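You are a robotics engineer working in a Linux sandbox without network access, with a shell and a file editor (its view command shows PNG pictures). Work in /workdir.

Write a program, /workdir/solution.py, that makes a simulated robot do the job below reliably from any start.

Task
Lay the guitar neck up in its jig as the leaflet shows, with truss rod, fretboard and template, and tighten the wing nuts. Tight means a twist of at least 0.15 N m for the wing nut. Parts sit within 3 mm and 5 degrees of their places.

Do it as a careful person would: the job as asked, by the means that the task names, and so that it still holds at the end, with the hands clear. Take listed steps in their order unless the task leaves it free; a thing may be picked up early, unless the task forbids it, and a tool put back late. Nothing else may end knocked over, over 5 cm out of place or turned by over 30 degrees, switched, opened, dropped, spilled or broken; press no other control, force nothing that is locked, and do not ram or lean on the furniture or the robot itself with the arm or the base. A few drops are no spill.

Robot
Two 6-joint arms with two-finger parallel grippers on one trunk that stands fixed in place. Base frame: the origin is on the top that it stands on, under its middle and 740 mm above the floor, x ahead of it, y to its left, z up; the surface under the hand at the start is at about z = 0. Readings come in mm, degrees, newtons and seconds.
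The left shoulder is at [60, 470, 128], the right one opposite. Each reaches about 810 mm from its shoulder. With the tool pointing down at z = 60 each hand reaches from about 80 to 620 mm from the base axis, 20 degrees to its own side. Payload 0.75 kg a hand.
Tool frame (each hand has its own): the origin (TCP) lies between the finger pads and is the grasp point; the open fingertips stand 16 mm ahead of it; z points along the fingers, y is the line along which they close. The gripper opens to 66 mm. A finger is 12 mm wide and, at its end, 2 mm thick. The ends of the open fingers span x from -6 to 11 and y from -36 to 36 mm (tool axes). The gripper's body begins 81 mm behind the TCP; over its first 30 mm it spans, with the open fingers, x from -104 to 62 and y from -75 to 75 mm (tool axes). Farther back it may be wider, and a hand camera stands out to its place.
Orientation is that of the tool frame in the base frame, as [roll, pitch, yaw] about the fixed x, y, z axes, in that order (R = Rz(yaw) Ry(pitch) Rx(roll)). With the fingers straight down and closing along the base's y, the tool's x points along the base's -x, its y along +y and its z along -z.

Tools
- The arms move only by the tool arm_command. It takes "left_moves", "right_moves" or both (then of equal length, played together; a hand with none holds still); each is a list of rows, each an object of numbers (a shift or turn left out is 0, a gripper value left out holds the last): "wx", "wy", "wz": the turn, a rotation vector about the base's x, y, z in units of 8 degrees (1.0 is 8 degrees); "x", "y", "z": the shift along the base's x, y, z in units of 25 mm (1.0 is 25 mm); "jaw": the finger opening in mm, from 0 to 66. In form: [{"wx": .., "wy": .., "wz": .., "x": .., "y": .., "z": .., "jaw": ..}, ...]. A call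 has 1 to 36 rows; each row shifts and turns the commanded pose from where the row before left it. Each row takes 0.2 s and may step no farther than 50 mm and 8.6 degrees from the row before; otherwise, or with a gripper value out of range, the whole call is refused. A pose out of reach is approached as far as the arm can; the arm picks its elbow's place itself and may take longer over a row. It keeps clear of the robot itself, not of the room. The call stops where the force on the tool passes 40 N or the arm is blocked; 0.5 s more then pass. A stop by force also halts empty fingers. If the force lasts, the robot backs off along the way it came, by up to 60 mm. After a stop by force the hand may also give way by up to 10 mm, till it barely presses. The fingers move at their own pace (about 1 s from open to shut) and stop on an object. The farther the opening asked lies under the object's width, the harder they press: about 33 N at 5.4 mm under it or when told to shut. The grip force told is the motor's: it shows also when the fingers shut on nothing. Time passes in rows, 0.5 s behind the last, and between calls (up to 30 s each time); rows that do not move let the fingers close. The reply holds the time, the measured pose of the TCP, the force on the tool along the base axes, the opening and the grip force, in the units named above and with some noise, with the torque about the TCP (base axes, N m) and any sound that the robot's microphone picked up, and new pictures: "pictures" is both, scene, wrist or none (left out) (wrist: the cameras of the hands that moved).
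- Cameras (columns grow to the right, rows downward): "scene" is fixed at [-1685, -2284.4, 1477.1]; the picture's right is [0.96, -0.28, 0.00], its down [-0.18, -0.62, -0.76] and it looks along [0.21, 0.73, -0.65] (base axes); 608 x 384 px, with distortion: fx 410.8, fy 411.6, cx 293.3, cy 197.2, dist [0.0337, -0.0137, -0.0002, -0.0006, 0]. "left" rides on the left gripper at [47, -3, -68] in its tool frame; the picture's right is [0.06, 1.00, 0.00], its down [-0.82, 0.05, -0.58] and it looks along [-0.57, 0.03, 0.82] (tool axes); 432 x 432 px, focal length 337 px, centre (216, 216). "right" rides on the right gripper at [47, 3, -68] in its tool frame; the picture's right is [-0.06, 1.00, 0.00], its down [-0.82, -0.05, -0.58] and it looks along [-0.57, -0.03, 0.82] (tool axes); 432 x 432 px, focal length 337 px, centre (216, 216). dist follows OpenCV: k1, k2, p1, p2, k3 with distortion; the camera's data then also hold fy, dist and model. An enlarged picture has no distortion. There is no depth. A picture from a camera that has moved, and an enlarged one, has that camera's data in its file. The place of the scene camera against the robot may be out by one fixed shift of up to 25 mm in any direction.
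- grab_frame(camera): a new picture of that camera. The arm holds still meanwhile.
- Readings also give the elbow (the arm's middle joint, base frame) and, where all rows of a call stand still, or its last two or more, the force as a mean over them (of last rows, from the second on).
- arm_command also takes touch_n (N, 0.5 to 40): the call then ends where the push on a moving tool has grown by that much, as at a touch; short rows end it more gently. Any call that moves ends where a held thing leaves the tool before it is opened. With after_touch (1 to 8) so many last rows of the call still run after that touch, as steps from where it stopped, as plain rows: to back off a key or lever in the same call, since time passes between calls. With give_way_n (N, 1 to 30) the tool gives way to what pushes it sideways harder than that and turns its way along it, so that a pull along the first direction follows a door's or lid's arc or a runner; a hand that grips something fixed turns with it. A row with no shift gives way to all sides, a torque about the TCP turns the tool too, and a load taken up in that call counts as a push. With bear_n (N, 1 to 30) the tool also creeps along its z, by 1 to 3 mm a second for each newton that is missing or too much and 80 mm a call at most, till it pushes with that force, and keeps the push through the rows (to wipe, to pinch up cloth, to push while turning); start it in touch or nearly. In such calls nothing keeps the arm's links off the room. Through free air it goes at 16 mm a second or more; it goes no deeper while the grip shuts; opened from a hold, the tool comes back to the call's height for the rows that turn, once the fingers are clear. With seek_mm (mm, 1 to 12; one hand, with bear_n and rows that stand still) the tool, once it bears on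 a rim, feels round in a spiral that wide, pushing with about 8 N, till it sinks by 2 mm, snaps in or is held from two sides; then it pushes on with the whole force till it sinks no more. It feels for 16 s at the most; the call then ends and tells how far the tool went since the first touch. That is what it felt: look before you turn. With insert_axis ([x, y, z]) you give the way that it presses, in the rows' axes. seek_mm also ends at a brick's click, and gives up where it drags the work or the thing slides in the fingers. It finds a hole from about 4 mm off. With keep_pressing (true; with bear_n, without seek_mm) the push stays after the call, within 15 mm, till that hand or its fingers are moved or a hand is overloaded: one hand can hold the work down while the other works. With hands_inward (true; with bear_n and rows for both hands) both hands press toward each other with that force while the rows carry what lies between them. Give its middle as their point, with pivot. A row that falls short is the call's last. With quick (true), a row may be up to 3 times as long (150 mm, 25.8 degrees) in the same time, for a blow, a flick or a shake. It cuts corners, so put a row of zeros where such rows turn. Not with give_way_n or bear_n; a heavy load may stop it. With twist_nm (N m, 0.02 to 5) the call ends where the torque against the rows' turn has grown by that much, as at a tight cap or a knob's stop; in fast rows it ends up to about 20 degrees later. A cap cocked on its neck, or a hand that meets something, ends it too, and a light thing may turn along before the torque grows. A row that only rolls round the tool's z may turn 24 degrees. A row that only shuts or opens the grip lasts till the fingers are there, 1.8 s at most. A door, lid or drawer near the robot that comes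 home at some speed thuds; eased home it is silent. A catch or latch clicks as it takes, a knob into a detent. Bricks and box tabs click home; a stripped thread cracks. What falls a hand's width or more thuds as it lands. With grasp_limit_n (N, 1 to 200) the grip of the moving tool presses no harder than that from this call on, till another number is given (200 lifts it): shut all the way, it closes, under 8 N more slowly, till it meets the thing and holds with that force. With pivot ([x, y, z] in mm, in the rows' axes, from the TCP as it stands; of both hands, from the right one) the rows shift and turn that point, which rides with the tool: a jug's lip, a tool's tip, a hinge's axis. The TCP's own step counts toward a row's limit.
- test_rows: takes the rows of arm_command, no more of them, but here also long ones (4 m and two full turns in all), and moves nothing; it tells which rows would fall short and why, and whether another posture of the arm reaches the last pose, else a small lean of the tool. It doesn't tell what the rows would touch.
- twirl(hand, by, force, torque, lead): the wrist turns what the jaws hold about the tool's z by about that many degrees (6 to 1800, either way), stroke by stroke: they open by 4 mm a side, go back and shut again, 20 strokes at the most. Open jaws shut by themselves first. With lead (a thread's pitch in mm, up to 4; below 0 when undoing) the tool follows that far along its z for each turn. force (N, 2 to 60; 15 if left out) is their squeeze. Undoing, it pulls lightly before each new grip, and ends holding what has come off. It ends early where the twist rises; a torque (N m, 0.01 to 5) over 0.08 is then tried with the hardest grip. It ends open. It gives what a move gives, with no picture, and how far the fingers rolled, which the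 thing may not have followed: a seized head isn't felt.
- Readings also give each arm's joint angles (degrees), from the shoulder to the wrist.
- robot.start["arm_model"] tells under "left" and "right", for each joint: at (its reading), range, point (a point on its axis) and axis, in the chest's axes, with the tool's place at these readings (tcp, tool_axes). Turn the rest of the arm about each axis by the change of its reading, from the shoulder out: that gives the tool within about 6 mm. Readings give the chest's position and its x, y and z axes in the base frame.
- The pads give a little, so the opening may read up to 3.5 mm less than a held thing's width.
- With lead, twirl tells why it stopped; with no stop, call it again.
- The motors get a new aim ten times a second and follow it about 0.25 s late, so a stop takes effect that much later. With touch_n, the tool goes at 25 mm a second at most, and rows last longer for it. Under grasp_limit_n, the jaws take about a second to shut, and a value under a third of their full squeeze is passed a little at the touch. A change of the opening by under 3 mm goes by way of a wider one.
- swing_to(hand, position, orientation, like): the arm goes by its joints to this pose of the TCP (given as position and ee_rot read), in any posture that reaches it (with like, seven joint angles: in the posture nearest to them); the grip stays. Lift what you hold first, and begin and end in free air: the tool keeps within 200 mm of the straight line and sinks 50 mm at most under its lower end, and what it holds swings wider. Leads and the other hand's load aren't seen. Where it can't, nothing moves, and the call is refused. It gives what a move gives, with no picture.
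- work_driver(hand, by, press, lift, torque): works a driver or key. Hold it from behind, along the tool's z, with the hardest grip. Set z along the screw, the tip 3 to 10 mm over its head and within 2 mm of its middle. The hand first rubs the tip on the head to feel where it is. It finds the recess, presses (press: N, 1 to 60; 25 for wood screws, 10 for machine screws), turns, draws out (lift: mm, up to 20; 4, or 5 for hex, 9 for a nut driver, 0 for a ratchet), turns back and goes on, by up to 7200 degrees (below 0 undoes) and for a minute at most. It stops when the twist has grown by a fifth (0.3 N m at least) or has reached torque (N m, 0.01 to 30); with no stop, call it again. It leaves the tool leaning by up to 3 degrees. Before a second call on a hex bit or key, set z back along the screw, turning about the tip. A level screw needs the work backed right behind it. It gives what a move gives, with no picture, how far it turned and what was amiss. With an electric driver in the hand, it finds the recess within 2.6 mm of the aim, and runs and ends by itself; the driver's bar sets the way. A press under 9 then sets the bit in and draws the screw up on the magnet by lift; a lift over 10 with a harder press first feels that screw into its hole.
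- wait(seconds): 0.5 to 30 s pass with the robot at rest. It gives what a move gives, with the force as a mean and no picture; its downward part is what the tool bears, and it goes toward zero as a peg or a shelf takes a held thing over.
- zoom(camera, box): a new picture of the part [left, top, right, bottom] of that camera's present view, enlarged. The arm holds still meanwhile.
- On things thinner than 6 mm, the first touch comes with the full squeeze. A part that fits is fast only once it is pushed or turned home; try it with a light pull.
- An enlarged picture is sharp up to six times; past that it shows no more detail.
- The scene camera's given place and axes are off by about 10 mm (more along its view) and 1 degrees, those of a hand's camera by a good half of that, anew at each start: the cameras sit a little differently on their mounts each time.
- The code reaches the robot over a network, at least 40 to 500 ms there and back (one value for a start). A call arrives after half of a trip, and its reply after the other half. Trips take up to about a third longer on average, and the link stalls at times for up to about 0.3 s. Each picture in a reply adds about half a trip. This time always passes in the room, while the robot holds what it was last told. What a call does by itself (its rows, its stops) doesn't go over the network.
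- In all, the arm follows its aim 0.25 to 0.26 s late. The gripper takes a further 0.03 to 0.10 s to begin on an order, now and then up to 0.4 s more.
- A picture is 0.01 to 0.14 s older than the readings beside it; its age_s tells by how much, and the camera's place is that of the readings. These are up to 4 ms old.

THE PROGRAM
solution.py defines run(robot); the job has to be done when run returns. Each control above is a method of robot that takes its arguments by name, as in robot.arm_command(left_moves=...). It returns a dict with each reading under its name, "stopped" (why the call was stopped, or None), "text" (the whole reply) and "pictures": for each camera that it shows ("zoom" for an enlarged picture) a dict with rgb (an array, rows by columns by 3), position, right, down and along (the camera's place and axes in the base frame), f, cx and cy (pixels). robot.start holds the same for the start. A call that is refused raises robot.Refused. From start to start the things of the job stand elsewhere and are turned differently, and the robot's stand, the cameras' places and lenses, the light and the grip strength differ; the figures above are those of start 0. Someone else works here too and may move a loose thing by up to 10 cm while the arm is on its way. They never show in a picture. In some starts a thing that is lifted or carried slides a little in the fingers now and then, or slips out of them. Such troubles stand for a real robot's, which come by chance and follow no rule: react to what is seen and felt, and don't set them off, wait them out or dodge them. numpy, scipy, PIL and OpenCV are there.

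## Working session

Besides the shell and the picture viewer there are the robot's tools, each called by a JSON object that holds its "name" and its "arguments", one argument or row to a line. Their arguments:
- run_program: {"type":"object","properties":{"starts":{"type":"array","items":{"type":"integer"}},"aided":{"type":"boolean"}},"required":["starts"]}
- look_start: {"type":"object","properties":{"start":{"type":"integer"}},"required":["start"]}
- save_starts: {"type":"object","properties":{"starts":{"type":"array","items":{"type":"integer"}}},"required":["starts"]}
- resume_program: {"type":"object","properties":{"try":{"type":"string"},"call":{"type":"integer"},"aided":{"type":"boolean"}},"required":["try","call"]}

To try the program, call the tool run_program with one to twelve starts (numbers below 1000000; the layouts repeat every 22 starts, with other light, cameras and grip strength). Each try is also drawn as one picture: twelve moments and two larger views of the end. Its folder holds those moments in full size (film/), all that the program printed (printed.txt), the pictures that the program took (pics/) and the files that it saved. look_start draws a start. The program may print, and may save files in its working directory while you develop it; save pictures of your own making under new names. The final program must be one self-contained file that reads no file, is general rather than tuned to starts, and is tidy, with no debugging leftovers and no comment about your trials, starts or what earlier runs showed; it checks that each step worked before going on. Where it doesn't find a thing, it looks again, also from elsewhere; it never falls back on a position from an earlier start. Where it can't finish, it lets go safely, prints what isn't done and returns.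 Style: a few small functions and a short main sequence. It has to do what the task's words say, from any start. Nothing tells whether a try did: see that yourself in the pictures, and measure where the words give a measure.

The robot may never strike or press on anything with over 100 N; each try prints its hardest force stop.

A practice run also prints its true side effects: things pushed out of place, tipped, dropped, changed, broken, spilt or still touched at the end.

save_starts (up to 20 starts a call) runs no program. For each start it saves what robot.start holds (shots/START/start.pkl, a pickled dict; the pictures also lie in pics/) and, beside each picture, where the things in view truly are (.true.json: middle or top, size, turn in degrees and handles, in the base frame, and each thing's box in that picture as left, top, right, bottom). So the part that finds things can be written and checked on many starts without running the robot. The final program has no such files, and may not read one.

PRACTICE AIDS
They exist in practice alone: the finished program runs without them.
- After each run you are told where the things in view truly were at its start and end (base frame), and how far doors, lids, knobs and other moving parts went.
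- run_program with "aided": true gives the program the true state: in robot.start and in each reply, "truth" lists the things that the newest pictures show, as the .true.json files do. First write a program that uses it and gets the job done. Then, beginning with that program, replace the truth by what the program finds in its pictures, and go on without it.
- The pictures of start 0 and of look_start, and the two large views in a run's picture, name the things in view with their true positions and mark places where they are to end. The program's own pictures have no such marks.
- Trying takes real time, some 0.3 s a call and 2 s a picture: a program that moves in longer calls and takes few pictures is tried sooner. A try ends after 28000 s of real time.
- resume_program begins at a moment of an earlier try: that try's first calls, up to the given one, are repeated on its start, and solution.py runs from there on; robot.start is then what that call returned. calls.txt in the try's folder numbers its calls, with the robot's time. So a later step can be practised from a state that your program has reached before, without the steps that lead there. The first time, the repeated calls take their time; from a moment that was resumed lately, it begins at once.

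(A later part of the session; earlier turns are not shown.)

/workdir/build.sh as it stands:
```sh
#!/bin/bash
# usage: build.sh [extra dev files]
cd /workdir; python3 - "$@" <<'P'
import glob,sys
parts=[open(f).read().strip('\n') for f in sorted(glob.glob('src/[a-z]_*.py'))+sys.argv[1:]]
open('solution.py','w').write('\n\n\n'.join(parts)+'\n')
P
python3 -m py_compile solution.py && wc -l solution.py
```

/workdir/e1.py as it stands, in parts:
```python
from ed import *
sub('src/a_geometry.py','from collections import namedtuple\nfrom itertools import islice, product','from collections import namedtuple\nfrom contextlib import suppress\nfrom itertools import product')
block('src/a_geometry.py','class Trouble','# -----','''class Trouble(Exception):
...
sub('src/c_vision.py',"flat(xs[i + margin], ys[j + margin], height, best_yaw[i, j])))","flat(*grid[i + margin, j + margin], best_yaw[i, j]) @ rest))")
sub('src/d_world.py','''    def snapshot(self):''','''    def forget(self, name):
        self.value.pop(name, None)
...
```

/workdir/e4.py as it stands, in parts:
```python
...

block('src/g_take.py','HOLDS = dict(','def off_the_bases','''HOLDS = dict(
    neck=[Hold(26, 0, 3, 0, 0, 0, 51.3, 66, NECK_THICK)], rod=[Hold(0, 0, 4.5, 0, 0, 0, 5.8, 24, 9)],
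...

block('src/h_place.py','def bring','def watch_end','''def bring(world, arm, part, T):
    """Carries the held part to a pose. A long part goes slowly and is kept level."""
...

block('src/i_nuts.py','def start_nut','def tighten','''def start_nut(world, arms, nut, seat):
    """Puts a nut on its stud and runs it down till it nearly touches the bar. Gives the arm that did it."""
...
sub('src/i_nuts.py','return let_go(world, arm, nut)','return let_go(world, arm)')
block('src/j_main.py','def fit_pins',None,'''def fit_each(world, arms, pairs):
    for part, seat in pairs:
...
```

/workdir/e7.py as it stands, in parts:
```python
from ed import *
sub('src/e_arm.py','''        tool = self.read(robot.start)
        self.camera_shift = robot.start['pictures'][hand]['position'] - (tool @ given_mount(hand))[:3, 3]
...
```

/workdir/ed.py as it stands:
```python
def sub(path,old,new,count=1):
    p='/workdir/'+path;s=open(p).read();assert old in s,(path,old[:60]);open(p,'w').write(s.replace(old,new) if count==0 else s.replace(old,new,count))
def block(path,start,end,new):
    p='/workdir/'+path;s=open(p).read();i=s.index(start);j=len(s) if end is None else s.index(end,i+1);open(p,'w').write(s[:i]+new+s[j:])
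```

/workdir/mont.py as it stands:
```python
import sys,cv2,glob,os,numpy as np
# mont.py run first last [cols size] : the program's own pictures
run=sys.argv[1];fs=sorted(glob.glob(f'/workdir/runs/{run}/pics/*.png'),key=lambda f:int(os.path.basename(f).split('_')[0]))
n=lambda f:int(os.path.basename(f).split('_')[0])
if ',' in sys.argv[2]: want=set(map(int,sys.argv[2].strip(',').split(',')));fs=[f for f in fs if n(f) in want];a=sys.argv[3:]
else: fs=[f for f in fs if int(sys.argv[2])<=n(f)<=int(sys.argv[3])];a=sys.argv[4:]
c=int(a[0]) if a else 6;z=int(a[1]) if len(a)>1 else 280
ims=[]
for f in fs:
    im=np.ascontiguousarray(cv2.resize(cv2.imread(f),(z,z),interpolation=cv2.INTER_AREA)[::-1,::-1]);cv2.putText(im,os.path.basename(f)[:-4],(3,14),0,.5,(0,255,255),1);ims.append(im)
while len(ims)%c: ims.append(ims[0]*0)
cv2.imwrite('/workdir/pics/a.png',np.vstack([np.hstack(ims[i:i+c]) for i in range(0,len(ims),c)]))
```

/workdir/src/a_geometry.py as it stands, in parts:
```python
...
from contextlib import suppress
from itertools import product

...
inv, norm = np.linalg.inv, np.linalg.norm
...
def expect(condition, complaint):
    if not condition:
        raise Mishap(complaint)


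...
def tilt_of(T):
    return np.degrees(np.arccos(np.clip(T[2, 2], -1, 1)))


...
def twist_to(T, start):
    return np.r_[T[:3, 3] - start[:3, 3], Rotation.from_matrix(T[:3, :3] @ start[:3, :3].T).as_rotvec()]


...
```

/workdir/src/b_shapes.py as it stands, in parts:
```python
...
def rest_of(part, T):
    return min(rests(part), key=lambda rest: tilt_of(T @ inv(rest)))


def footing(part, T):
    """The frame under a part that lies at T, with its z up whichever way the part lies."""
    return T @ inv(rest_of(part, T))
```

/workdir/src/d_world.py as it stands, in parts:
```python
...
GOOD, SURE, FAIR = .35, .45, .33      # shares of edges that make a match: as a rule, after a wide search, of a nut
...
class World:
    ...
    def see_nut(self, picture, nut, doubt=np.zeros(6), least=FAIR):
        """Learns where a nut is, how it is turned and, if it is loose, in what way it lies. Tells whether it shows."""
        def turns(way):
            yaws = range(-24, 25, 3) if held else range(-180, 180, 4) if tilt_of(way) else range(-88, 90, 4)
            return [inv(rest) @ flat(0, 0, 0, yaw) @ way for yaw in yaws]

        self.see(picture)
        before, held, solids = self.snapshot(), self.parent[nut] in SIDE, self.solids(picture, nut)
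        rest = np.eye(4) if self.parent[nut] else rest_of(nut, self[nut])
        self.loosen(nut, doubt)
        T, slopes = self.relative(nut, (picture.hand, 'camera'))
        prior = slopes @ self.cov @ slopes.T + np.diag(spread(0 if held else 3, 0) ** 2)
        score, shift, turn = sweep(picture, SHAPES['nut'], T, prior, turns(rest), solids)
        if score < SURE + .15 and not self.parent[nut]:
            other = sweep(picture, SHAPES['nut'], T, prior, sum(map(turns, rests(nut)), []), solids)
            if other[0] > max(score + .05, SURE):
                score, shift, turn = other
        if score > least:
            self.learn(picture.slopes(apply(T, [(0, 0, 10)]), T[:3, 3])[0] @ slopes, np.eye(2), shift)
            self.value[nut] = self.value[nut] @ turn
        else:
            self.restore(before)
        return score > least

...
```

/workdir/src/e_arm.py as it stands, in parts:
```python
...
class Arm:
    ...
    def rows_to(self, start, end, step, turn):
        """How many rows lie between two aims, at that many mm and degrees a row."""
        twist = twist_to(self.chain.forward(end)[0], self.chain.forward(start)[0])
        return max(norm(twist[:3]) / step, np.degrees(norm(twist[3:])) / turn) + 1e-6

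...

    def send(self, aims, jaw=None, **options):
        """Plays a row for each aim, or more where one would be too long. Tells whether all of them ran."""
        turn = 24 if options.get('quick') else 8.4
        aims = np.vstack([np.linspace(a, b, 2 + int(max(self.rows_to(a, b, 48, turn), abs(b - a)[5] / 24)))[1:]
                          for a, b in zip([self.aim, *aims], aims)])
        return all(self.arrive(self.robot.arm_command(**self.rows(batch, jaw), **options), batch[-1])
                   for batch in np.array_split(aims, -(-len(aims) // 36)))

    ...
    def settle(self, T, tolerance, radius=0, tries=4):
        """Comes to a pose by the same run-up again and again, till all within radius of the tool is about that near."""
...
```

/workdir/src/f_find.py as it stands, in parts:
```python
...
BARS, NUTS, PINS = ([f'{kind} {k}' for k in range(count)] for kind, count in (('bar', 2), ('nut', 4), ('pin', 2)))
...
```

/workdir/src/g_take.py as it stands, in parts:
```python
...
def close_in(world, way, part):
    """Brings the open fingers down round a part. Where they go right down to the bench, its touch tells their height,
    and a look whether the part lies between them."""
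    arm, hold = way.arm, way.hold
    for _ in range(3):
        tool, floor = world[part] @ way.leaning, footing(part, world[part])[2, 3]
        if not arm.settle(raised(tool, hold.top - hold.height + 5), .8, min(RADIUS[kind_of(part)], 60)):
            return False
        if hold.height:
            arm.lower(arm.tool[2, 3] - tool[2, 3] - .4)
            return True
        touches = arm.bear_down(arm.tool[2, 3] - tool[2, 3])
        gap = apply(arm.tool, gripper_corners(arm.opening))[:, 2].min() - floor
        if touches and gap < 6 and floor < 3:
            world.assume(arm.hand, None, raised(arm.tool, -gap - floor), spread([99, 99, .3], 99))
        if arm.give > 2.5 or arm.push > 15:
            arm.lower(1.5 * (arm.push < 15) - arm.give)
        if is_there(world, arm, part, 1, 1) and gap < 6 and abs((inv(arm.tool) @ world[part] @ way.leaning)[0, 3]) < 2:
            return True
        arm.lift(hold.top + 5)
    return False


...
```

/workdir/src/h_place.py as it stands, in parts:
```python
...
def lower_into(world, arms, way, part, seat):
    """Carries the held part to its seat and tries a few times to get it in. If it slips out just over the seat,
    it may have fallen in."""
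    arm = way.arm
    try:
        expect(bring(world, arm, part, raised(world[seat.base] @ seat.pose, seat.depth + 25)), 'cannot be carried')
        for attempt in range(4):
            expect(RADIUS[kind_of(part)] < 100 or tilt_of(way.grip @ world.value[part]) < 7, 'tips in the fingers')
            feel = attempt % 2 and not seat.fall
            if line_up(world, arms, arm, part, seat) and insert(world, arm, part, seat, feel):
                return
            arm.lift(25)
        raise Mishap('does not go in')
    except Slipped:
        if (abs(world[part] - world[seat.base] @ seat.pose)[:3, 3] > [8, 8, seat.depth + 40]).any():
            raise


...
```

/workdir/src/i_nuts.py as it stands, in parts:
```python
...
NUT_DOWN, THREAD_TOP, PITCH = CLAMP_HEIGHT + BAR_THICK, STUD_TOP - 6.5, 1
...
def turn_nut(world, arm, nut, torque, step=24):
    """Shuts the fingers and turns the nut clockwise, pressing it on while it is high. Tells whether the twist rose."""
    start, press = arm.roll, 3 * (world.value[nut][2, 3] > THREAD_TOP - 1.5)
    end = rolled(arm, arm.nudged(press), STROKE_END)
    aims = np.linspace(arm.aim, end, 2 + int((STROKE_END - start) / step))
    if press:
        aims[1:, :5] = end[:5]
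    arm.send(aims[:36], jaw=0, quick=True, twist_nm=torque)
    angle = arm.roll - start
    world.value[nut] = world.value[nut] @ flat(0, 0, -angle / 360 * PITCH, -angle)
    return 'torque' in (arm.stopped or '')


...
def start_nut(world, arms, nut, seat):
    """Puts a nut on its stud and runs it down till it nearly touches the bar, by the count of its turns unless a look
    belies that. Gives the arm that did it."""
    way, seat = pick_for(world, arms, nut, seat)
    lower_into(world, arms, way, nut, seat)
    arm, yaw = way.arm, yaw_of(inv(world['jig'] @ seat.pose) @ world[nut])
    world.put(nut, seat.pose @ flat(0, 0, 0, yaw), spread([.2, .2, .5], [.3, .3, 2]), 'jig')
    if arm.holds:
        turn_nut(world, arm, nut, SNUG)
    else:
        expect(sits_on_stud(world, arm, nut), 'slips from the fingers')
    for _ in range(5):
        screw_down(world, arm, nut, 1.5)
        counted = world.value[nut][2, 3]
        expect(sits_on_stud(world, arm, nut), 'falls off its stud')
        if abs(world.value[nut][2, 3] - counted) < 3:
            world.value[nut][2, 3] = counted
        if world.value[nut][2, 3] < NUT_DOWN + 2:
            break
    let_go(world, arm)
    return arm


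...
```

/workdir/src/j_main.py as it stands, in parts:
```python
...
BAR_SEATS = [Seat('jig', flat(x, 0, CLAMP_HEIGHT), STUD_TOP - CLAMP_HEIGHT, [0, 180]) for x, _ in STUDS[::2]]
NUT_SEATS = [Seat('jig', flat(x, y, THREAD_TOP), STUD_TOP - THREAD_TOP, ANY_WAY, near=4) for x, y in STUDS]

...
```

```bash
cd /workdir && ls runs | grep -c start; grep -hE "FOUND AGAIN nut" runs/*_start*/printed.txt | sed 's/.*FOUND AGAIN//; s/ est (.*//' | cut -c1-130 | awk '{print}' | tail -60; grep -lE "Slipped" runs/0[23]*_start*/printed.txt | wc -l; grep -hE "MISHAP.*(start_nut)" runs/0[23]*_start*/printed.txt | sed 's/.*MISHAP//' | cut -c1-70 | sort | uniq -c; grep -c "left the tool" runs/036_*/calls.txt
```

```text
182
 nut 3 (294.2,40.0,-0.0 yaw 112.46 tilt 0.00) TRUE nut 3 [296.0, 40.0, 9.0] yaw 113.0 tilt 0 z [0.0, 18.0]
 nut 3 (294.3,40.2,-0.0 yaw -66.46 tilt 0.00) TRUE nut 3 [296.0, 40.0, 9.0] yaw 113.0 tilt 0 z [0.0, 18.0]
 nut 3 (294.2,40.0,0.0 yaw 111.57 tilt 0.00) TRUE nut 3 [296.0, 40.0, 9.0] yaw 113.0 tilt 0 z [0.0, 18.0]
 nut 3 (294.3,40.2,0.0 yaw -68.39 tilt 0.00) TRUE nut 3 [296.0, 40.0, 9.0] yaw 113.0 tilt 0 z [0.0, 18.0]
 nut 3 (294.5,39.6,-0.0 yaw -66.46 tilt 0.00) TRUE nut 3 [296.0, 40.0, 9.0] yaw 113.0 tilt 0 z [0.0, 18.0]
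 nut 3 (294.4,39.9,0.0 yaw -68.39 tilt 0.00) TRUE nut 3 [296.0, 40.0, 9.0] yaw 113.0 tilt 0 z [0.0, 18.0]
 nut 2 (305.0,-96.6,10.9 yaw 47.46 tilt 120.00) TRUE nut 2 [414.0, 170.0, 72.0] yaw -33.0 tilt 0 z [63.0, 81.0]
 nut 2 (93.2,603.9,0.0 yaw -134.18 tilt 0.00) TRUE nut 2 [96.0, 606.0, 9.0] yaw -133.0 tilt 0 z [0.0, 18.0]
 nut 0 (411.9,668.3,0.0 yaw 119.43 tilt 0.00) TRUE nut 0 [416.0, 667.0, 9.0] yaw 118.0 tilt 0 z [0.0, 18.0]
 nut 2 (449.4,479.7,-0.0 yaw -11.79 tilt 0.00) TRUE nut 2 [454.0, 476.0, 9.0] yaw -11.0 tilt 0 z [0.0, 18.0]
 nut 1 (105.7,293.4,-0.0 yaw 37.79 tilt 0.00) TRUE nut 1 [109.0, 294.0, 9.0] yaw 37.0 tilt 0 z [0.0, 18.0]
 nut 2 (375.5,398.4,0.0 yaw 84.46 tilt 0.00) TRUE nut 2 [380.0, 397.0, 9.0] yaw -95.0 tilt 0 z [0.0, 18.0]
 nut 3 (49.1,351.4,0.0 yaw 156.18 tilt 0.00) TRUE nut 3 [53.0, 353.0, 9.0] yaw -24.0 tilt 0 z [0.0, 18.0]
 nut 3 (49.4,351.5,0.0 yaw 156.18 tilt 0.00) TRUE nut 3 [53.0, 353.0, 9.0] yaw -24.0 tilt 0 z [0.0, 18.0]
 nut 3 (49.4,351.4,0.0 yaw 156.18 tilt 0.00) TRUE nut 3 [53.0, 353.0, 9.0] yaw -24.0 tilt 0 z [0.0, 18.0]
 nut 3 (49.2,351.3,0.0 yaw -25.71 tilt 0.00) TRUE nut 3 [53.0, 353.0, 9.0] yaw -24.0 tilt 0 z [0.0, 18.0]
 nut 3 (49.4,351.2,0.0 yaw 156.18 tilt 0.00) TRUE nut 3 [53.0, 353.0, 9.0] yaw -24.0 tilt 0 z [0.0, 18.0]
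 nut 3 (49.7,351.3,0.0 yaw -24.68 tilt 0.00) TRUE nut 3 [53.0, 353.0, 9.0] yaw -24.0 tilt 0 z [0.0, 18.0]
 nut 3 (242.3,-20.8,0.0 yaw -151.07 tilt 0.00) TRUE nut 3 [245.0, -21.0, 9.0] yaw 30.0 tilt 0 z [0.0, 18.0]
 nut 3 (199.3,-0.9,0.0 yaw -106.32 tilt 0.00) TRUE nut 3 [201.0, -2.0, 9.0] yaw 76.0 tilt 0 z [0.0, 18.0]
 nut 1 (196.3,274.6,-0.0 yaw -95.36 tilt 0.00) TRUE nut 1 [190.0, 271.0, 9.0] yaw -94.0 tilt 0 z [0.0, 18.0]
 nut 0 (434.1,452.3,0.0 yaw -66.46 tilt 0.00) TRUE nut 0 [432.0, 453.0, 9.0] yaw -66.0 tilt 0 z [0.0, 18.0]
 nut 0 (196.3,2.6,0.0 yaw -155.07 tilt 0.00) TRUE nut 0 [195.0, 0.0, 9.0] yaw 27.0 tilt 0 z [0.0, 18.0]
 nut 0 (256.9,551.9,-0.0 yaw -95.36 tilt 0.00) TRUE nut 0 [259.0, 549.0, 9.0] yaw -95.0 tilt 0 z [0.0, 18.0]
 nut 3 (92.3,602.8,0.0 yaw 33.79 tilt 0.00) TRUE nut 3 [94.0, 605.0, 9.0] yaw -146.0 tilt 0 z [0.0, 18.0]
 nut 2 (211.9,293.6,0.0 yaw 54.68 tilt 0.00) TRUE nut 2 [210.0, 294.0, 9.0] yaw 54.0 tilt 0 z [0.0, 18.0]
 nut 3 (444.3,544.0,0.0 yaw -12.68 tilt 0.00) TRUE nut 3 [450.0, 543.0, 9.0] yaw -12.0 tilt 0 z [0.0, 18.0]
 nut 1 (154.1,158.4,6.9 yaw -100.29 tilt 90.00) TRUE nut 1 [148.0, 161.0, 7.0] yaw -101.0 tilt 90 z [-5.0, 19.0]
 nut 3 (199.8,-3.7,0.0 yaw -91.36 tilt 0.00) TRUE nut 3 [202.0, -4.0, 9.0] yaw 87.0 tilt 0 z [0.0, 18.0]
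 nut 1 (356.3,626.8,0.0 yaw -144.11 tilt 0.00) TRUE nut 1 [361.0, 626.0, 9.0] yaw 38.0 tilt 0 z [0.0, 18.0]
 nut 3 (232.8,433.2,0.0 yaw 61.64 tilt 0.00) TRUE nut 3 [234.0, 432.0, 9.0] yaw 61.0 tilt 0 z [0.0, 18.0]
31
      2  Mishap cannot be gripped in take < fetch < pick_for < start_nut < per
      3  Mishap does not stay where it is put in pick_for < start_nut < persis
     16  Mishap is hard to get at in take < fetch < pick_for < start_nut < per
      1  Mishap is not where it was in make_sure < fetch < pick_for < start_nu
      8  Mishap is not where it was in make_sure < take < fetch < pick_for < s
      2  Mishap is not where it was in take < fetch < pick_for < start_nut < p
      1  Mishap is out of reach in pick_for < start_nut < persist < fit_nuts <
      1  Slipped slips from the fingers in arrive < <genexpr> < send < glide <
      2  Slipped slips from the fingers in arrive < send < set_jaw < take < fe
      2  Slipped slips from the fingers in arrive < swing < travel < bring < p
runs/036_start100/calls.txt:0
runs/036_start101/calls.txt:0
runs/036_start102/calls.txt:0
runs/036_start103/calls.txt:0
runs/036_start104/calls.txt:0
runs/036_start105/calls.txt:0
runs/036_start94/calls.txt:0
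runs/036_start95/calls.txt:0
runs/036_start96/calls.txt:0
runs/036_start97/calls.txt:0
runs/036_start98/calls.txt:0
runs/036_start99/calls.txt:0
```

```bash
cd /workdir && rm -rf src_bak_036 && cp -r src src_bak_036 && python3 - <<'E'
from ed import *
sub('src/a_geometry.py', 'from itertools import product', 'from itertools import count, product')
sub('src/e_arm.py', '''    def send(self, aims, jaw=None, **options):
        """Plays a row for each aim, or more where one would be too long. Tells whether all of them ran."""
        turn = 24 if options.get('quick') else 8.4
        aims = np.vstack([np.linspace(a, b, 2 + int(max(self.rows_to(a, b, 48, turn), abs(b - a)[5] / 24)))[1:]
                          for a, b in zip([self.aim, *aims], aims)])
''', '''    def steps(self, start, end, turn):
        """The fewest even steps from one aim to another, of which none is too long for a row."""
        for points in count(2):
            aims = np.linspace(start, end, points)
            if all(self.rows_to(a, b, 48, turn) < 1 and abs(b - a)[5] < 24 for a, b in zip(aims, aims[1:])):
                return aims[1:]

    def send(self, aims, jaw=None, **options):
        """Plays a row for each aim, or more where one would be too long. Tells whether all of them ran."""
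        turn = 24 if options.get('quick') else 8.4
        aims = np.vstack([self.steps(a, b, turn) for a, b in zip([self.aim, *aims], aims)])
''')
sub('src/d_world.py', '''        """Learns where a nut is, how it is turned and, if it is loose, in what way it lies. Tells whether it shows."""
        def turns(way):
            yaws = range(-24, 25, 3) if held else range(-180, 180, 4) if tilt_of(way) else range(-88, 90, 4)
''', '''        """Learns where a nut is and how it is turned; if it is loose and out of the fingers' shadow, also in what way
        it lies. Tells whether it shows."""
        def turns(way):
            yaws = range(-24, 25, 3) if shaded else range(-180, 180, 4) if tilt_of(way) else range(-88, 90, 4)
''')
sub('src/d_world.py', '''        rest = np.eye(4) if self.parent[nut] else rest_of(nut, self[nut])
''', '''        rest = np.eye(4) if self.parent[nut] else rest_of(nut, self[nut])
        shaded = held or not self.parent[nut] and norm((self[nut] - self[picture.hand])[:3, 3]) < 35
''')
sub('src/d_world.py', '''        if score < SURE + .15 and not self.parent[nut]:''', '''        if score < SURE + .15 and not (shaded or self.parent[nut]):''')
sub('src/g_take.py', '''        tool, floor = world[part] @ way.leaning, footing(part, world[part])[2, 3]
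        if not arm.settle(''', '''        tool, floor = world[part] @ way.leaning, footing(part, world[part])[2, 3]
        expect(np.degrees(norm(twist_to(tool, arm.tool)[3:])) < 30, 'does not lie as it seemed to')
        if not arm.settle(''')
sub('src/h_place.py', 'feel = attempt % 2 and not seat.fall', 'feel = attempt % 2 and not seat.fall and part not in NUTS')
sub('src/j_main.py', 'ANY_WAY, near=4)', 'ANY_WAY, near=3)')
sub('src/i_nuts.py', '    angle = arm.roll - start\n', '    angle = (arm.roll - start) * arm.holds\n')
sub('src/i_nuts.py', '''        counted = world.value[nut][2, 3]
''', '''        counted, gripped = world.value[nut][2, 3], arm.holds
''')
sub('src/i_nuts.py', '''        if world.value[nut][2, 3] < NUT_DOWN + 2:
            break
    let_go''', '''        if gripped and world.value[nut][2, 3] < NUT_DOWN + 2:
            break
    expect(gripped, 'is not on its stud')
    let_go''')
E
grep -n "count" src/*.py | grep -v "counts\|counted" | cut -c1-150
```

```text
src/a_geometry.py:9:from itertools import count, product
src/b_shapes.py:37:        count = max(1, int(norm(b - a) / 1.5 - .77))
src/b_shapes.py:39:        rows = np.c_[np.linspace(a, b, count + 2)[1:-1], np.tile(rest, (count, 1))]
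src/b_shapes.py:72:    def paint_rims(self, colour, count, inside=3, outside=6, weight=1):
src/b_shapes.py:75:        rows = rows[np.linspace(0, len(rows) - 1, count).astype(int)]
src/e_arm.py:142:        for points in count(2):
src/e_arm.py:159:        count = np.arange(1, int(length[-1] + 1.7) + 2)
src/e_arm.py:160:        marks = np.cumsum(np.minimum(np.minimum(count, count[::-1]), 2.5))
src/f_find.py:3:BARS, NUTS, PINS = ([f'{kind} {k}' for k in range(count)] for kind, count in (('bar', 2), ('nut', 4), ('pin', 2)))
src/i_nuts.py:71:    """Puts a nut on its stud and runs it down till it nearly touches the bar, by the count of its turns unless a look
```

```bash
cd /workdir && python3 - <<'E'
from ed import *
sub('src/a_geometry.py', 'from itertools import count, product', 'from itertools import product')
sub('src/e_arm.py', '''        for points in count(2):
            aims = np.linspace(start, end, points)
            if all(self.rows_to(a, b, 48, turn) < 1 and abs(b - a)[5] < 24 for a, b in zip(aims, aims[1:])):
                return aims[1:]
''', '''        aims = [start, end]
        while any(self.rows_to(a, b, 48, turn) > 1 or abs(b - a)[5] > 24 for a, b in zip(aims, aims[1:])):
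            aims = np.linspace(start, end, len(aims) + 1)
        return aims[1:]
''')
E
./build.sh && awk 'length>120' solution.py; OMP_NUM_THREADS=1 timeout 500 python3 dev/fake.py 0; OMP_NUM_THREADS=1 timeout 500 python3 dev/fake.py 1; python3 mont.py 036_start103 $(ls runs/036_start103/pics | sed 's/_.*//' | sort -n | uniq | tail -14 | head -1) 2000 7 250; diff <(cat src_bak_036/*.py) <(cat src/*.py)
```

```text
1992 solution.py
833c833,834
<         """Learns where a nut is, how it is turned and, if it is loose, in what way it lies. Tells whether it shows."""
---
>         """Learns where a nut is and how it is turned; if it is loose and out of the fingers' shadow, also in what way
>         it lies. Tells whether it shows."""
835c836
<             yaws = range(-24, 25, 3) if held else range(-180, 180, 4) if tilt_of(way) else range(-88, 90, 4)
---
>             yaws = range(-24, 25, 3) if shaded else range(-180, 180, 4) if tilt_of(way) else range(-88, 90, 4)
840a842
>         shaded = held or not self.parent[nut] and norm((self[nut] - self[picture.hand])[:3, 3]) < 35
845c847
<         if score < SURE + .15 and not self.parent[nut]:
---
>         if score < SURE + .15 and not (shaded or self.parent[nut]):
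997a1000,1006
>     def steps(self, start, end, turn):
>         """The fewest even steps from one aim to another, of which none is too long for a row."""
>         aims = [start, end]
>         while any(self.rows_to(a, b, 48, turn) > 1 or abs(b - a)[5] > 24 for a, b in zip(aims, aims[1:])):
>             aims = np.linspace(start, end, len(aims) + 1)
>         return aims[1:]
> 
1001,1002c1010
<         aims = np.vstack([np.linspace(a, b, 2 + int(max(self.rows_to(a, b, 48, turn), abs(b - a)[5] / 24)))[1:]
<                           for a, b in zip([self.aim, *aims], aims)])
---
>         aims = np.vstack([self.steps(a, b, turn) for a, b in zip([self.aim, *aims], aims)])
1469a1478
>         expect(np.degrees(norm(twist_to(tool, arm.tool)[3:])) < 30, 'does not lie as it seemed to')
1756c1765
<             feel = attempt % 2 and not seat.fall
---
>             feel = attempt % 2 and not seat.fall and part not in NUTS
1832c1841
<     angle = arm.roll - start
---
>     angle = (arm.roll - start) * arm.holds
1888c1897
<         counted = world.value[nut][2, 3]
---
>         counted, gripped = world.value[nut][2, 3], arm.holds
1892c1901
<         if world.value[nut][2, 3] < NUT_DOWN + 2:
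---
>         if gripped and world.value[nut][2, 3] < NUT_DOWN + 2:
1893a1903
>     expect(gripped, 'is not on its stud')
1920c1930
< NUT_SEATS = [Seat('jig', flat(x, y, THREAD_TOP), STUD_TOP - THREAD_TOP, ANY_WAY, near=4) for x, y in STUDS]
---
> NUT_SEATS = [Seat('jig', flat(x, y, THREAD_TOP), STUD_TOP - THREAD_TOP, ANY_WAY, near=3) for x, y in STUDS]
```

View /workdir/pics/a.png

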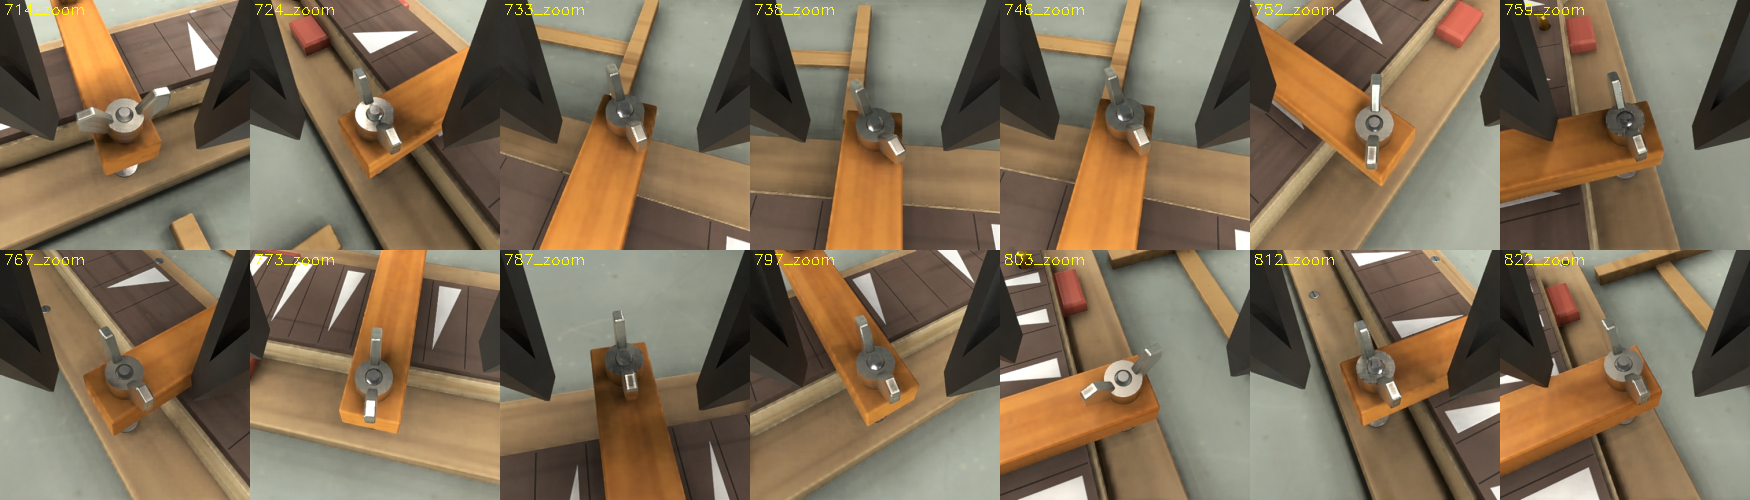

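{"name": "run_program", "arguments": {
  "starts": [97,98,106,107,108,109,110,111,112,113,114,115]
}}

```text
start 97: the program ran to its end; ended at 1238 s after 754 calls; force stops 0; side effects: none; picture: runs/038_start97/film.png
truly, at the start (base frame, mm): routed neck blank middle [151.0, -5.0, 13.0], turned 96.0 degrees; truss rod middle [474.0, 150.0, 17.0], turned -93.0 degrees; drilled fretboard middle [536.0, 146.0, 15.0], turned -93.0 degrees; peghead template middle [555.0, -386.0, 15.0], turned -115.0 degrees; clamp bar middle [507.0, -117.0, 8.0], turned -92.0 degrees; clamp bar middle [507.0, -194.0, 8.0], turned -84.0 degrees; fretboard rest middle [512.0, 147.0, 6.0], turned -93.0 degrees; leaflet middle [692.0, -30.0, 133.0], turned -90.0 degrees; pin block middle [340.0, -484.0, 9.0], turned -63.0 degrees; template rest middle [556.0, -385.0, 6.0], turned -115.0 degrees
truly, at the end (base frame, mm): routed neck blank middle [368.0, -37.0, 31.0], turned -90.0 degrees; locating pin middle [384.0, 265.0, 43.0], turned -59.0 degrees; drilled fretboard middle [368.0, 55.0, 43.0], turned -90.0 degrees; peghead template middle [366.0, -267.0, 37.0], turned -90.0 degrees; clamp bar middle [367.0, 169.0, 54.0], turned 90.0 degrees; clamp bar middle [369.0, -30.0, 54.0], turned -90.0 degrees; wing nut middle [414.0, 170.0, 71.0], turned -65.0 degrees; wing nut middle [322.0, -30.0, 71.0], turned 79.0 degrees; pin block middle [340.0, -484.0, 9.0], turned -63.0 degrees; upper cross brace middle [368.0, 505.0, 8.0], turned 0.0 degrees; template rest middle [556.0, -385.0, 6.0], turned -115.0 degrees; fretboard rest middle [511.0, 147.0, 6.0], turned -93.0 degrees

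start 98: the program ran to its end; ended at 1218 s after 782 calls; force stops 1, the hardest at 52 N; side effects: none; picture: runs/038_start98/film.png
truly, at the start (base frame, mm): routed neck blank middle [235.0, -42.0, 13.0], turned -91.0 degrees; truss rod middle [465.0, 125.0, 17.0], turned -86.0 degrees; drilled fretboard middle [528.0, 130.0, 15.0], turned -86.0 degrees; peghead template middle [492.0, -364.0, 15.0], turned -89.0 degrees; clamp bar middle [495.0, -182.0, 8.0], turned -130.0 degrees; clamp bar middle [611.0, -349.0, 8.0], turned 174.0 degrees; fretboard rest middle [503.0, 128.0, 6.0], turned -86.0 degrees; leaflet middle [692.0, -30.0, 133.0], turned -90.0 degrees; pin block middle [298.0, -468.0, 9.0], turned -73.0 degrees
truly, at the end (base frame, mm): routed neck blank middle [368.0, -37.0, 31.0], turned -90.0 degrees; drilled fretboard middle [369.0, 57.0, 43.0], turned -90.0 degrees; peghead template middle [368.0, -267.0, 37.0], turned -90.0 degrees; clamp bar middle [368.0, 171.0, 54.0], turned -90.0 degrees; clamp bar middle [367.0, -31.0, 54.0], turned -90.0 degrees; wing nut middle [322.0, -30.0, 71.0], turned -118.0 degrees; wing nut middle [414.0, -30.0, 71.0], turned 27.0 degrees; pin block middle [301.0, -467.0, 9.0], turned -73.0 degrees; template rest middle [493.0, -363.0, 6.0], turned -89.0 degrees; fretboard rest middle [503.0, 128.0, 6.0], turned -86.0 degrees

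start 106: the program ran to its end; ended at 1379 s after 803 calls; force stops 0; side effects: none; picture: runs/038_start106/film.png
truly, at the start (base frame, mm): routed neck blank middle [136.0, 34.0, 13.0], turned 86.0 degrees; truss rod middle [475.0, 140.0, 17.0], turned -91.0 degrees; drilled fretboard middle [538.0, 138.0, 15.0], turned -91.0 degrees; peghead template middle [546.0, -384.0, 15.0], turned -56.0 degrees; clamp bar middle [257.0, -12.0, 8.0], turned 150.0 degrees; clamp bar middle [515.0, -245.0, 8.0], turned -95.0 degrees; wing nut middle [257.0, 153.0, 9.0], turned 174.0 degrees; fretboard rest middle [513.0, 139.0, 6.0], turned -91.0 degrees; pin block middle [383.0, -442.0, 9.0], turned -100.0 degrees; leaflet middle [692.0, -30.0, 133.0], turned -90.0 degrees
truly, at the end (base frame, mm): routed neck blank middle [368.0, -37.0, 31.0], turned -90.0 degrees; drilled fretboard middle [368.0, 55.0, 43.0], turned -90.0 degrees; peghead template middle [367.0, -267.0, 37.0], turned -90.0 degrees; clamp bar middle [367.0, 171.0, 54.0], turned -90.0 degrees; clamp bar middle [369.0, -31.0, 54.0], turned -90.0 degrees; wing nut middle [322.0, -30.0, 71.0], turned -55.0 degrees; wing nut middle [414.0, -30.0, 71.0], turned -1.0 degrees; pin block middle [385.0, -442.0, 9.0], turned -100.0 degrees; upper cross brace middle [368.0, 505.0, 8.0], turned 0.0 degrees; lower cross brace middle [368.0, 555.0, 8.0], turned 0.0 degrees; template rest middle [546.0, -383.0, 6.0], turned -56.0 degrees; fretboard rest middle [513.0, 139.0, 6.0], turned -91.0 degrees

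start 107: the program ran to its end; ended at 1096 s after 681 calls; force stops 0; side effects: none; picture: runs/038_start107/film.png
truly, at the start (base frame, mm): routed neck blank middle [155.0, -63.0, 13.0], turned -88.0 degrees; truss rod middle [425.0, 134.0, 17.0], turned -92.0 degrees; drilled fretboard middle [488.0, 132.0, 15.0], turned -92.0 degrees; peghead template middle [505.0, -382.0, 15.0], turned -83.0 degrees; clamp bar middle [464.0, -148.0, 8.0], turned -81.0 degrees; clamp bar middle [466.0, -227.0, 8.0], turned -96.0 degrees; fretboard rest middle [463.0, 132.0, 6.0], turned -92.0 degrees; leaflet middle [642.0, -23.0, 133.0], turned -90.0 degrees; pin block middle [295.0, -461.0, 9.0], turned -99.0 degrees
truly, at the end (base frame, mm): routed neck blank middle [318.0, -37.0, 31.0], turned -90.0 degrees; drilled fretboard middle [318.0, 56.0, 43.0], turned -90.0 degrees; peghead template middle [317.0, -267.0, 37.0], turned -90.0 degrees; clamp bar middle [317.0, 170.0, 54.0], turned 90.0 degrees; clamp bar middle [318.0, -29.0, 54.0], turned -90.0 degrees; wing nut middle [364.0, -30.0, 71.0], turned -37.0 degrees; wing nut middle [272.0, -30.0, 71.0], turned -102.0 degrees; pin block middle [297.0, -461.0, 9.0], turned -100.0 degrees; upper cross brace middle [318.0, 505.0, 8.0], turned 0.0 degrees; template rest middle [505.0, -381.0, 6.0], turned -83.0 degrees; fretboard rest middle [463.0, 132.0, 6.0], turned -92.0 degrees

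start 108: the program ran to its end; ended at 1532 s after 949 calls; force stops 15, the hardest at 60 N; side effects: none; picture: runs/038_start108/film.png
truly, at the start (base frame, mm): routed neck blank middle [182.0, -113.0, 13.0], turned -92.0 degrees; truss rod middle [418.0, 87.0, 17.0], turned -90.0 degrees; locating pin middle [348.0, -470.0, 22.0], turned 95.0 degrees; drilled fretboard middle [481.0, 87.0, 15.0], turned -90.0 degrees; peghead template middle [481.0, -426.0, 15.0], turned -74.0 degrees; clamp bar middle [476.0, -187.0, 8.0], turned -89.0 degrees; clamp bar middle [465.0, -262.0, 8.0], turned -82.0 degrees; pin block middle [326.0, -472.0, 9.0], turned -85.0 degrees; fretboard rest middle [456.0, 87.0, 6.0], turned -90.0 degrees; leaflet middle [646.0, -95.0, 133.0], turned -90.0 degrees
truly, at the end (base frame, mm): routed neck blank middle [318.0, -87.0, 31.0], turned -90.0 degrees; drilled fretboard middle [318.0, 6.0, 43.0], turned -90.0 degrees; peghead template middle [318.0, -317.0, 37.0], turned -89.0 degrees; clamp bar middle [317.0, 119.0, 54.0], turned -90.0 degrees; upper cross brace middle [318.0, 446.0, 8.0], turned -3.0 degrees; pin block middle [329.0, -471.0, 9.0], turned -85.0 degrees; lower cross brace middle [318.0, 505.0, 8.0], turned 0.0 degrees; straight brace middle [468.0, 470.0, 8.0], turned -90.0 degrees; template rest middle [481.0, -425.0, 6.0], turned -74.0 degrees
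Stopped: nut 2 is hard to get at. Not done: wing nuts.

start 109: the program ran to its end; ended at 1478 s after 837 calls; force stops 0; side effects: none; picture: runs/038_start109/film.png
truly, at the start (base frame, mm): routed neck blank middle [239.0, -71.0, 13.0], turned -90.0 degrees; truss rod middle [460.0, 58.0, 17.0], turned -92.0 degrees; drilled fretboard middle [523.0, 56.0, 15.0], turned -92.0 degrees; peghead template middle [542.0, -386.0, 15.0], turned -98.0 degrees; clamp bar middle [513.0, -205.0, 8.0], turned -90.0 degrees; clamp bar middle [513.0, -265.0, 8.0], turned -90.0 degrees; fretboard rest middle [498.0, 57.0, 6.0], turned -92.0 degrees; pin block middle [324.0, -495.0, 9.0], turned -118.0 degrees; template rest middle [543.0, -385.0, 6.0], turned -98.0 degrees; leaflet middle [684.0, -66.0, 133.0], turned -90.0 degrees
truly, at the end (base frame, mm): routed neck blank middle [368.0, -88.0, 31.0], turned -90.0 degrees; drilled fretboard middle [368.0, 4.0, 43.0], turned -90.0 degrees; peghead template middle [366.0, -318.0, 37.0], turned -90.0 degrees; clamp bar middle [368.0, 120.0, 54.0], turned 91.0 degrees; clamp bar middle [369.0, -80.0, 54.0], turned -90.0 degrees; wing nut middle [322.0, -80.0, 71.0], turned -118.0 degrees; wing nut middle [322.0, 120.0, 71.0], turned 77.0 degrees; upper cross brace middle [368.0, 455.0, 8.0], turned 0.0 degrees; pin block middle [324.0, -495.0, 9.0], turned -117.0 degrees; lower cross brace middle [368.0, 505.0, 8.0], turned 0.0 degrees; template rest middle [543.0, -385.0, 6.0], turned -98.0 degrees

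start 110: the program ran to its end; ended at 1129 s after 703 calls; force stops 0; side effects: none; picture: runs/038_start110/film.png
truly, at the start (base frame, mm): routed neck blank middle [237.0, 136.0, 13.0], turned -89.0 degrees; truss rod middle [473.0, 351.0, 17.0], turned -90.0 degrees; locating pin middle [358.0, -274.0, 22.0], turned 111.0 degrees; locating pin middle [399.0, -258.0, 22.0], turned 111.0 degrees; drilled fretboard middle [536.0, 351.0, 15.0], turned -90.0 degrees; peghead template middle [486.0, -149.0, 15.0], turned -90.0 degrees; clamp bar middle [626.0, -204.0, 8.0], turned 58.0 degrees; clamp bar middle [515.0, 47.0, 8.0], turned -86.0 degrees; pin block middle [378.0, -266.0, 9.0], turned -69.0 degrees; template rest middle [487.0, -148.0, 6.0], turned -90.0 degrees; fretboard rest middle [511.0, 351.0, 6.0], turned -90.0 degrees; leaflet middle [695.0, 136.0, 133.0], turned -91.0 degrees
truly, at the end (base frame, mm): routed neck blank middle [368.0, 163.0, 31.0], turned -90.0 degrees; drilled fretboard middle [368.0, 256.0, 43.0], turned -90.0 degrees; peghead template middle [367.0, -67.0, 37.0], turned -90.0 degrees; clamp bar middle [367.0, 170.0, 54.0], turned -91.0 degrees; clamp bar middle [367.0, 369.0, 54.0], turned -90.0 degrees; wing nut middle [414.0, 370.0, 71.0], turned 127.0 degrees; wing nut middle [322.0, 370.0, 71.0], turned -178.0 degrees; wing nut middle [322.0, 170.0, 71.0], turned 18.0 degrees; pin block middle [380.0, -266.0, 9.0], turned -70.0 degrees; string pack middle [318.0, -610.0, 9.0], turned -93.0 degrees; fretboard rest middle [511.0, 351.0, 6.0], turned -90.0 degrees; upper cross brace middle [368.0, 705.0, 8.0], turned 0.0 degrees; template rest middle [486.0, -148.0, 6.0], turned -90.0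 degrees; leaflet middle [507.0, -720.0, 133.0], turned -90.0 degrees; lower cross brace middle [368.0, 755.0, 8.0], turned 0.0 degrees

start 111: the program ran to its end; ended at 1342 s after 718 calls; force stops 0; side effects: none; picture: runs/038_start111/film.png
truly, at the start (base frame, mm): routed neck blank middle [225.0, 78.0, 13.0], turned -92.0 degrees; truss rod middle [475.0, 302.0, 17.0], turned -92.0 degrees; drilled fretboard middle [538.0, 299.0, 15.0], turned -92.0 degrees; peghead template middle [497.0, -189.0, 15.0], turned -89.0 degrees; clamp bar middle [506.0, -11.0, 8.0], turned -96.0 degrees; clamp bar middle [513.0, -65.0, 8.0], turned -90.0 degrees; fretboard rest middle [513.0, 300.0, 6.0], turned -92.0 degrees; pin block middle [395.0, -306.0, 9.0], turned -97.0 degrees; leaflet middle [696.0, 141.0, 133.0], turned -91.0 degrees
truly, at the end (base frame, mm): routed neck blank middle [368.0, 113.0, 31.0], turned -90.0 degrees; drilled fretboard middle [368.0, 207.0, 43.0], turned -90.0 degrees; peghead template middle [368.0, -117.0, 37.0], turned -90.0 degrees; clamp bar middle [368.0, 319.0, 54.0], turned -90.0 degrees; clamp bar middle [367.0, 120.0, 54.0], turned -91.0 degrees; wing nut middle [322.0, 320.0, 71.0], turned 160.0 degrees; wing nut middle [322.0, 120.0, 71.0], turned -32.0 degrees; wing nut middle [414.0, 320.0, 71.0], turned 120.0 degrees; pin block middle [394.0, -304.0, 9.0], turned -96.0 degrees; fretboard rest middle [513.0, 300.0, 6.0], turned -92.0 degrees; string pack middle [318.0, -660.0, 9.0], turned -93.0 degrees; upper cross brace middle [368.0, 655.0, 8.0], turned 0.0 degrees; template rest middle [498.0, -188.0, 6.0], turned -89.0 degrees; lower cross brace middle [368.0, 705.0, 8.0],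 turned 0.0 degrees

start 112: the program ran to its end; ended at 1385 s after 833 calls; force stops 0; side effects: none; picture: runs/038_start112/film.png
truly, at the start (base frame, mm): routed neck blank middle [227.0, -76.0, 13.0], turned -87.0 degrees; truss rod middle [459.0, 142.0, 17.0], turned -90.0 degrees; drilled fretboard middle [522.0, 142.0, 15.0], turned -90.0 degrees; peghead template middle [495.0, -343.0, 15.0], turned -87.0 degrees; clamp bar middle [514.0, -152.0, 8.0], turned -87.0 degrees; clamp bar middle [553.0, -213.0, 8.0], turned 101.0 degrees; fretboard rest middle [497.0, 142.0, 6.0], turned -90.0 degrees; pin block middle [365.0, -433.0, 9.0], turned -89.0 degrees; leaflet middle [698.0, 72.0, 133.0], turned -89.0 degrees
truly, at the end (base frame, mm): routed neck blank middle [368.0, -37.0, 31.0], turned -90.0 degrees; drilled fretboard middle [368.0, 56.0, 43.0], turned -90.0 degrees; peghead template middle [367.0, -267.0, 37.0], turned -90.0 degrees; clamp bar middle [367.0, 169.0, 54.0], turned 90.0 degrees; clamp bar middle [367.0, -31.0, 54.0], turned 90.0 degrees; wing nut middle [414.0, -30.0, 71.0], turned -90.0 degrees; wing nut middle [322.0, -30.0, 71.0], turned -120.0 degrees; wing nut middle [414.0, 170.0, 71.0], turned 159.0 degrees; pin block middle [369.0, -433.0, 9.0], turned -89.0 degrees; template rest middle [496.0, -342.0, 6.0], turned -87.0 degrees; fretboard rest middle [497.0, 142.0, 6.0], turned -90.0 degrees

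start 113: the program ran to its end; ended at 965 s after 701 calls; force stops 0; side effects: none; picture: runs/038_start113/film.png
truly, at the start (base frame, mm): routed neck blank middle [174.0, -31.0, 13.0], turned -95.0 degrees; truss rod middle [474.0, 230.0, 17.0], turned -93.0 degrees; drilled fretboard middle [537.0, 226.0, 15.0], turned -93.0 degrees; peghead template middle [554.0, -281.0, 15.0], turned -76.0 degrees; clamp bar middle [510.0, -55.0, 8.0], turned -93.0 degrees; clamp bar middle [514.0, -125.0, 8.0], turned 78.0 degrees; fretboard rest middle [512.0, 227.0, 6.0], turned -93.0 degrees; pin block middle [320.0, -359.0, 9.0], turned -87.0 degrees; leaflet middle [692.0, 72.0, 133.0], turned -90.0 degrees
truly, at the end (base frame, mm): routed neck blank middle [368.0, 62.0, 31.0], turned -90.0 degrees; locating pin middle [354.0, -20.0, 43.0], turned -61.0 degrees; drilled fretboard middle [367.0, 155.0, 43.0], turned -90.0 degrees; peghead template middle [367.0, -168.0, 37.0], turned -90.0 degrees; clamp bar middle [367.0, 70.0, 54.0], turned 90.0 degrees; wing nut middle [179.0, 489.0, 9.0], turned -89.0 degrees; wing nut middle [38.0, 380.0, 9.0], turned 82.0 degrees; pin block middle [321.0, -359.0, 9.0], turned -85.0 degrees; upper cross brace middle [368.0, 605.0, 8.0], turned 0.0 degrees; lower cross brace middle [368.0, 655.0, 8.0], turned 0.0 degrees; fretboard rest middle [512.0, 227.0, 6.0], turned -93.0 degrees; template rest middle [555.0, -280.0, 6.0], turned -76.0 degrees; string pack middle [318.0, -710.0, 9.0], turned -93.0 degrees
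Stopped: nut 3 is lost. Not done: wing nuts.

start 114: the program ran to its end; ended at 1607 s after 785 calls; force stops 0; side effects: none; picture: runs/038_start114/film.png
truly, at the start (base frame, mm): routed neck blank middle [189.0, -27.0, 13.0], turned -90.0 degrees; truss rod middle [418.0, 136.0, 17.0], turned -89.0 degrees; locating pin middle [253.0, -468.0, 22.0], turned 88.0 degrees; locating pin middle [297.0, -469.0, 22.0], turned 88.0 degrees; drilled fretboard middle [481.0, 137.0, 15.0], turned -89.0 degrees; peghead template middle [459.0, -271.0, 15.0], turned -84.0 degrees; clamp bar middle [460.0, -140.0, 8.0], turned -92.0 degrees; clamp bar middle [573.0, -353.0, 8.0], turned -11.0 degrees; fretboard rest middle [456.0, 136.0, 6.0], turned -89.0 degrees; pin block middle [275.0, -469.0, 9.0], turned -92.0 degrees; leaflet middle [646.0, 7.0, 133.0], turned -90.0 degrees; template rest middle [460.0, -270.0, 6.0], turned -84.0 degrees
truly, at the end (base frame, mm): routed neck blank middle [319.0, -37.0, 31.0], turned -90.0 degrees; drilled fretboard middle [318.0, 56.0, 43.0], turned -90.0 degrees; peghead template middle [318.0, -267.0, 37.0], turned -90.0 degrees; clamp bar middle [318.0, 170.0, 54.0], turned 90.0 degrees; clamp bar middle [319.0, -29.0, 54.0], turned 90.0 degrees; wing nut middle [272.0, -30.0, 72.0], turned 176.0 degrees; wing nut middle [364.0, -30.0, 71.0], turned 150.0 degrees; wing nut middle [364.0, 170.0, 71.0], turned -25.0 degrees; pin block middle [276.0, -468.0, 9.0], turned -91.0 degrees; upper cross brace middle [318.0, 505.0, 8.0], turned 0.0 degrees; lower cross brace middle [318.0, 555.0, 8.0], turned 0.0 degrees; template rest middle [460.0, -270.0, 6.0], turned -84.0 degrees; fretboard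 rest middle [456.0, 136.0, 6.0], turned -89.0 degrees

start 115: the program ran to its end; ended at 1520 s after 823 calls; force stops 0; side effects: none; picture: runs/038_start115/film.png
truly, at the start (base frame, mm): routed neck blank middle [192.0, -41.0, 13.0], turned -77.0 degrees; truss rod middle [467.0, 241.0, 17.0], turned -88.0 degrees; locating pin middle [412.0, -349.0, 22.0], turned 96.0 degrees; drilled fretboard middle [530.0, 243.0, 15.0], turned -88.0 degrees; peghead template middle [550.0, -289.0, 15.0], turned -105.0 degrees; clamp bar middle [504.0, -66.0, 8.0], turned -89.0 degrees; clamp bar middle [511.0, -127.0, 8.0], turned -99.0 degrees; fretboard rest middle [505.0, 242.0, 6.0], turned -88.0 degrees; pin block middle [390.0, -351.0, 9.0], turned -84.0 degrees; template rest middle [551.0, -288.0, 6.0], turned -105.0 degrees; leaflet middle [696.0, 55.0, 133.0], turned -88.0 degrees
truly, at the end (base frame, mm): routed neck blank middle [368.0, 63.0, 31.0], turned -90.0 degrees; drilled fretboard middle [368.0, 155.0, 43.0], turned -90.0 degrees; peghead template middle [366.0, -168.0, 37.0], turned -90.0 degrees; clamp bar middle [367.0, 269.0, 54.0], turned -90.0 degrees; clamp bar middle [367.0, 70.0, 54.0], turned -89.0 degrees; wing nut middle [322.0, 70.0, 71.0], turned 109.0 degrees; wing nut middle [322.0, 270.0, 71.0], turned -88.0 degrees; pin block middle [391.0, -350.0, 9.0], turned -84.0 degrees; upper cross brace middle [368.0, 605.0, 8.0], turned 0.0 degrees; lower cross brace middle [368.0, 655.0, 8.0], turned 0.0 degrees; fretboard rest middle [505.0, 242.0, 6.0], turned -88.0 degrees; template rest middle [551.0, -288.0, 6.0], turned -105.0 degrees; string pack middle [318.0, -710.0, 9.0], turned -93.0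 degrees
```

```bash
cd /workdir; ls runs/038_start108/pics | sed 's/_.*//' | sort -n | uniq | tail -90 | tr '\n' ' '; awk 'NF>4' runs/038_start108/calls.txt | cut -c1-160; awk 'NF>4' runs/038_start98/calls.txt | cut -c1-160; python3 mont.py 038_start108 $(ls runs/038_start108/pics | sed 's/_.*//' | sort -n | uniq | tail -70 | head -1) 2000 10 190
```

```text
634 671 676 679 685 691 697 700 703 709 715 717 718 754 764 769 774 776 778 780 782 784 786 788 791 799 805 807 809 812 814 816 818 820 822 824 826 828 830 832 835 839 846 851 857 859 861 864 866 868 870 872 875 880 887 893 899 901 903 905 907 909 911 913 917 920 926 933 939 941 943 945 947 949 951 953 956 961 966 973 979 981 983 985 987 989 992 997 1003 1008 
```

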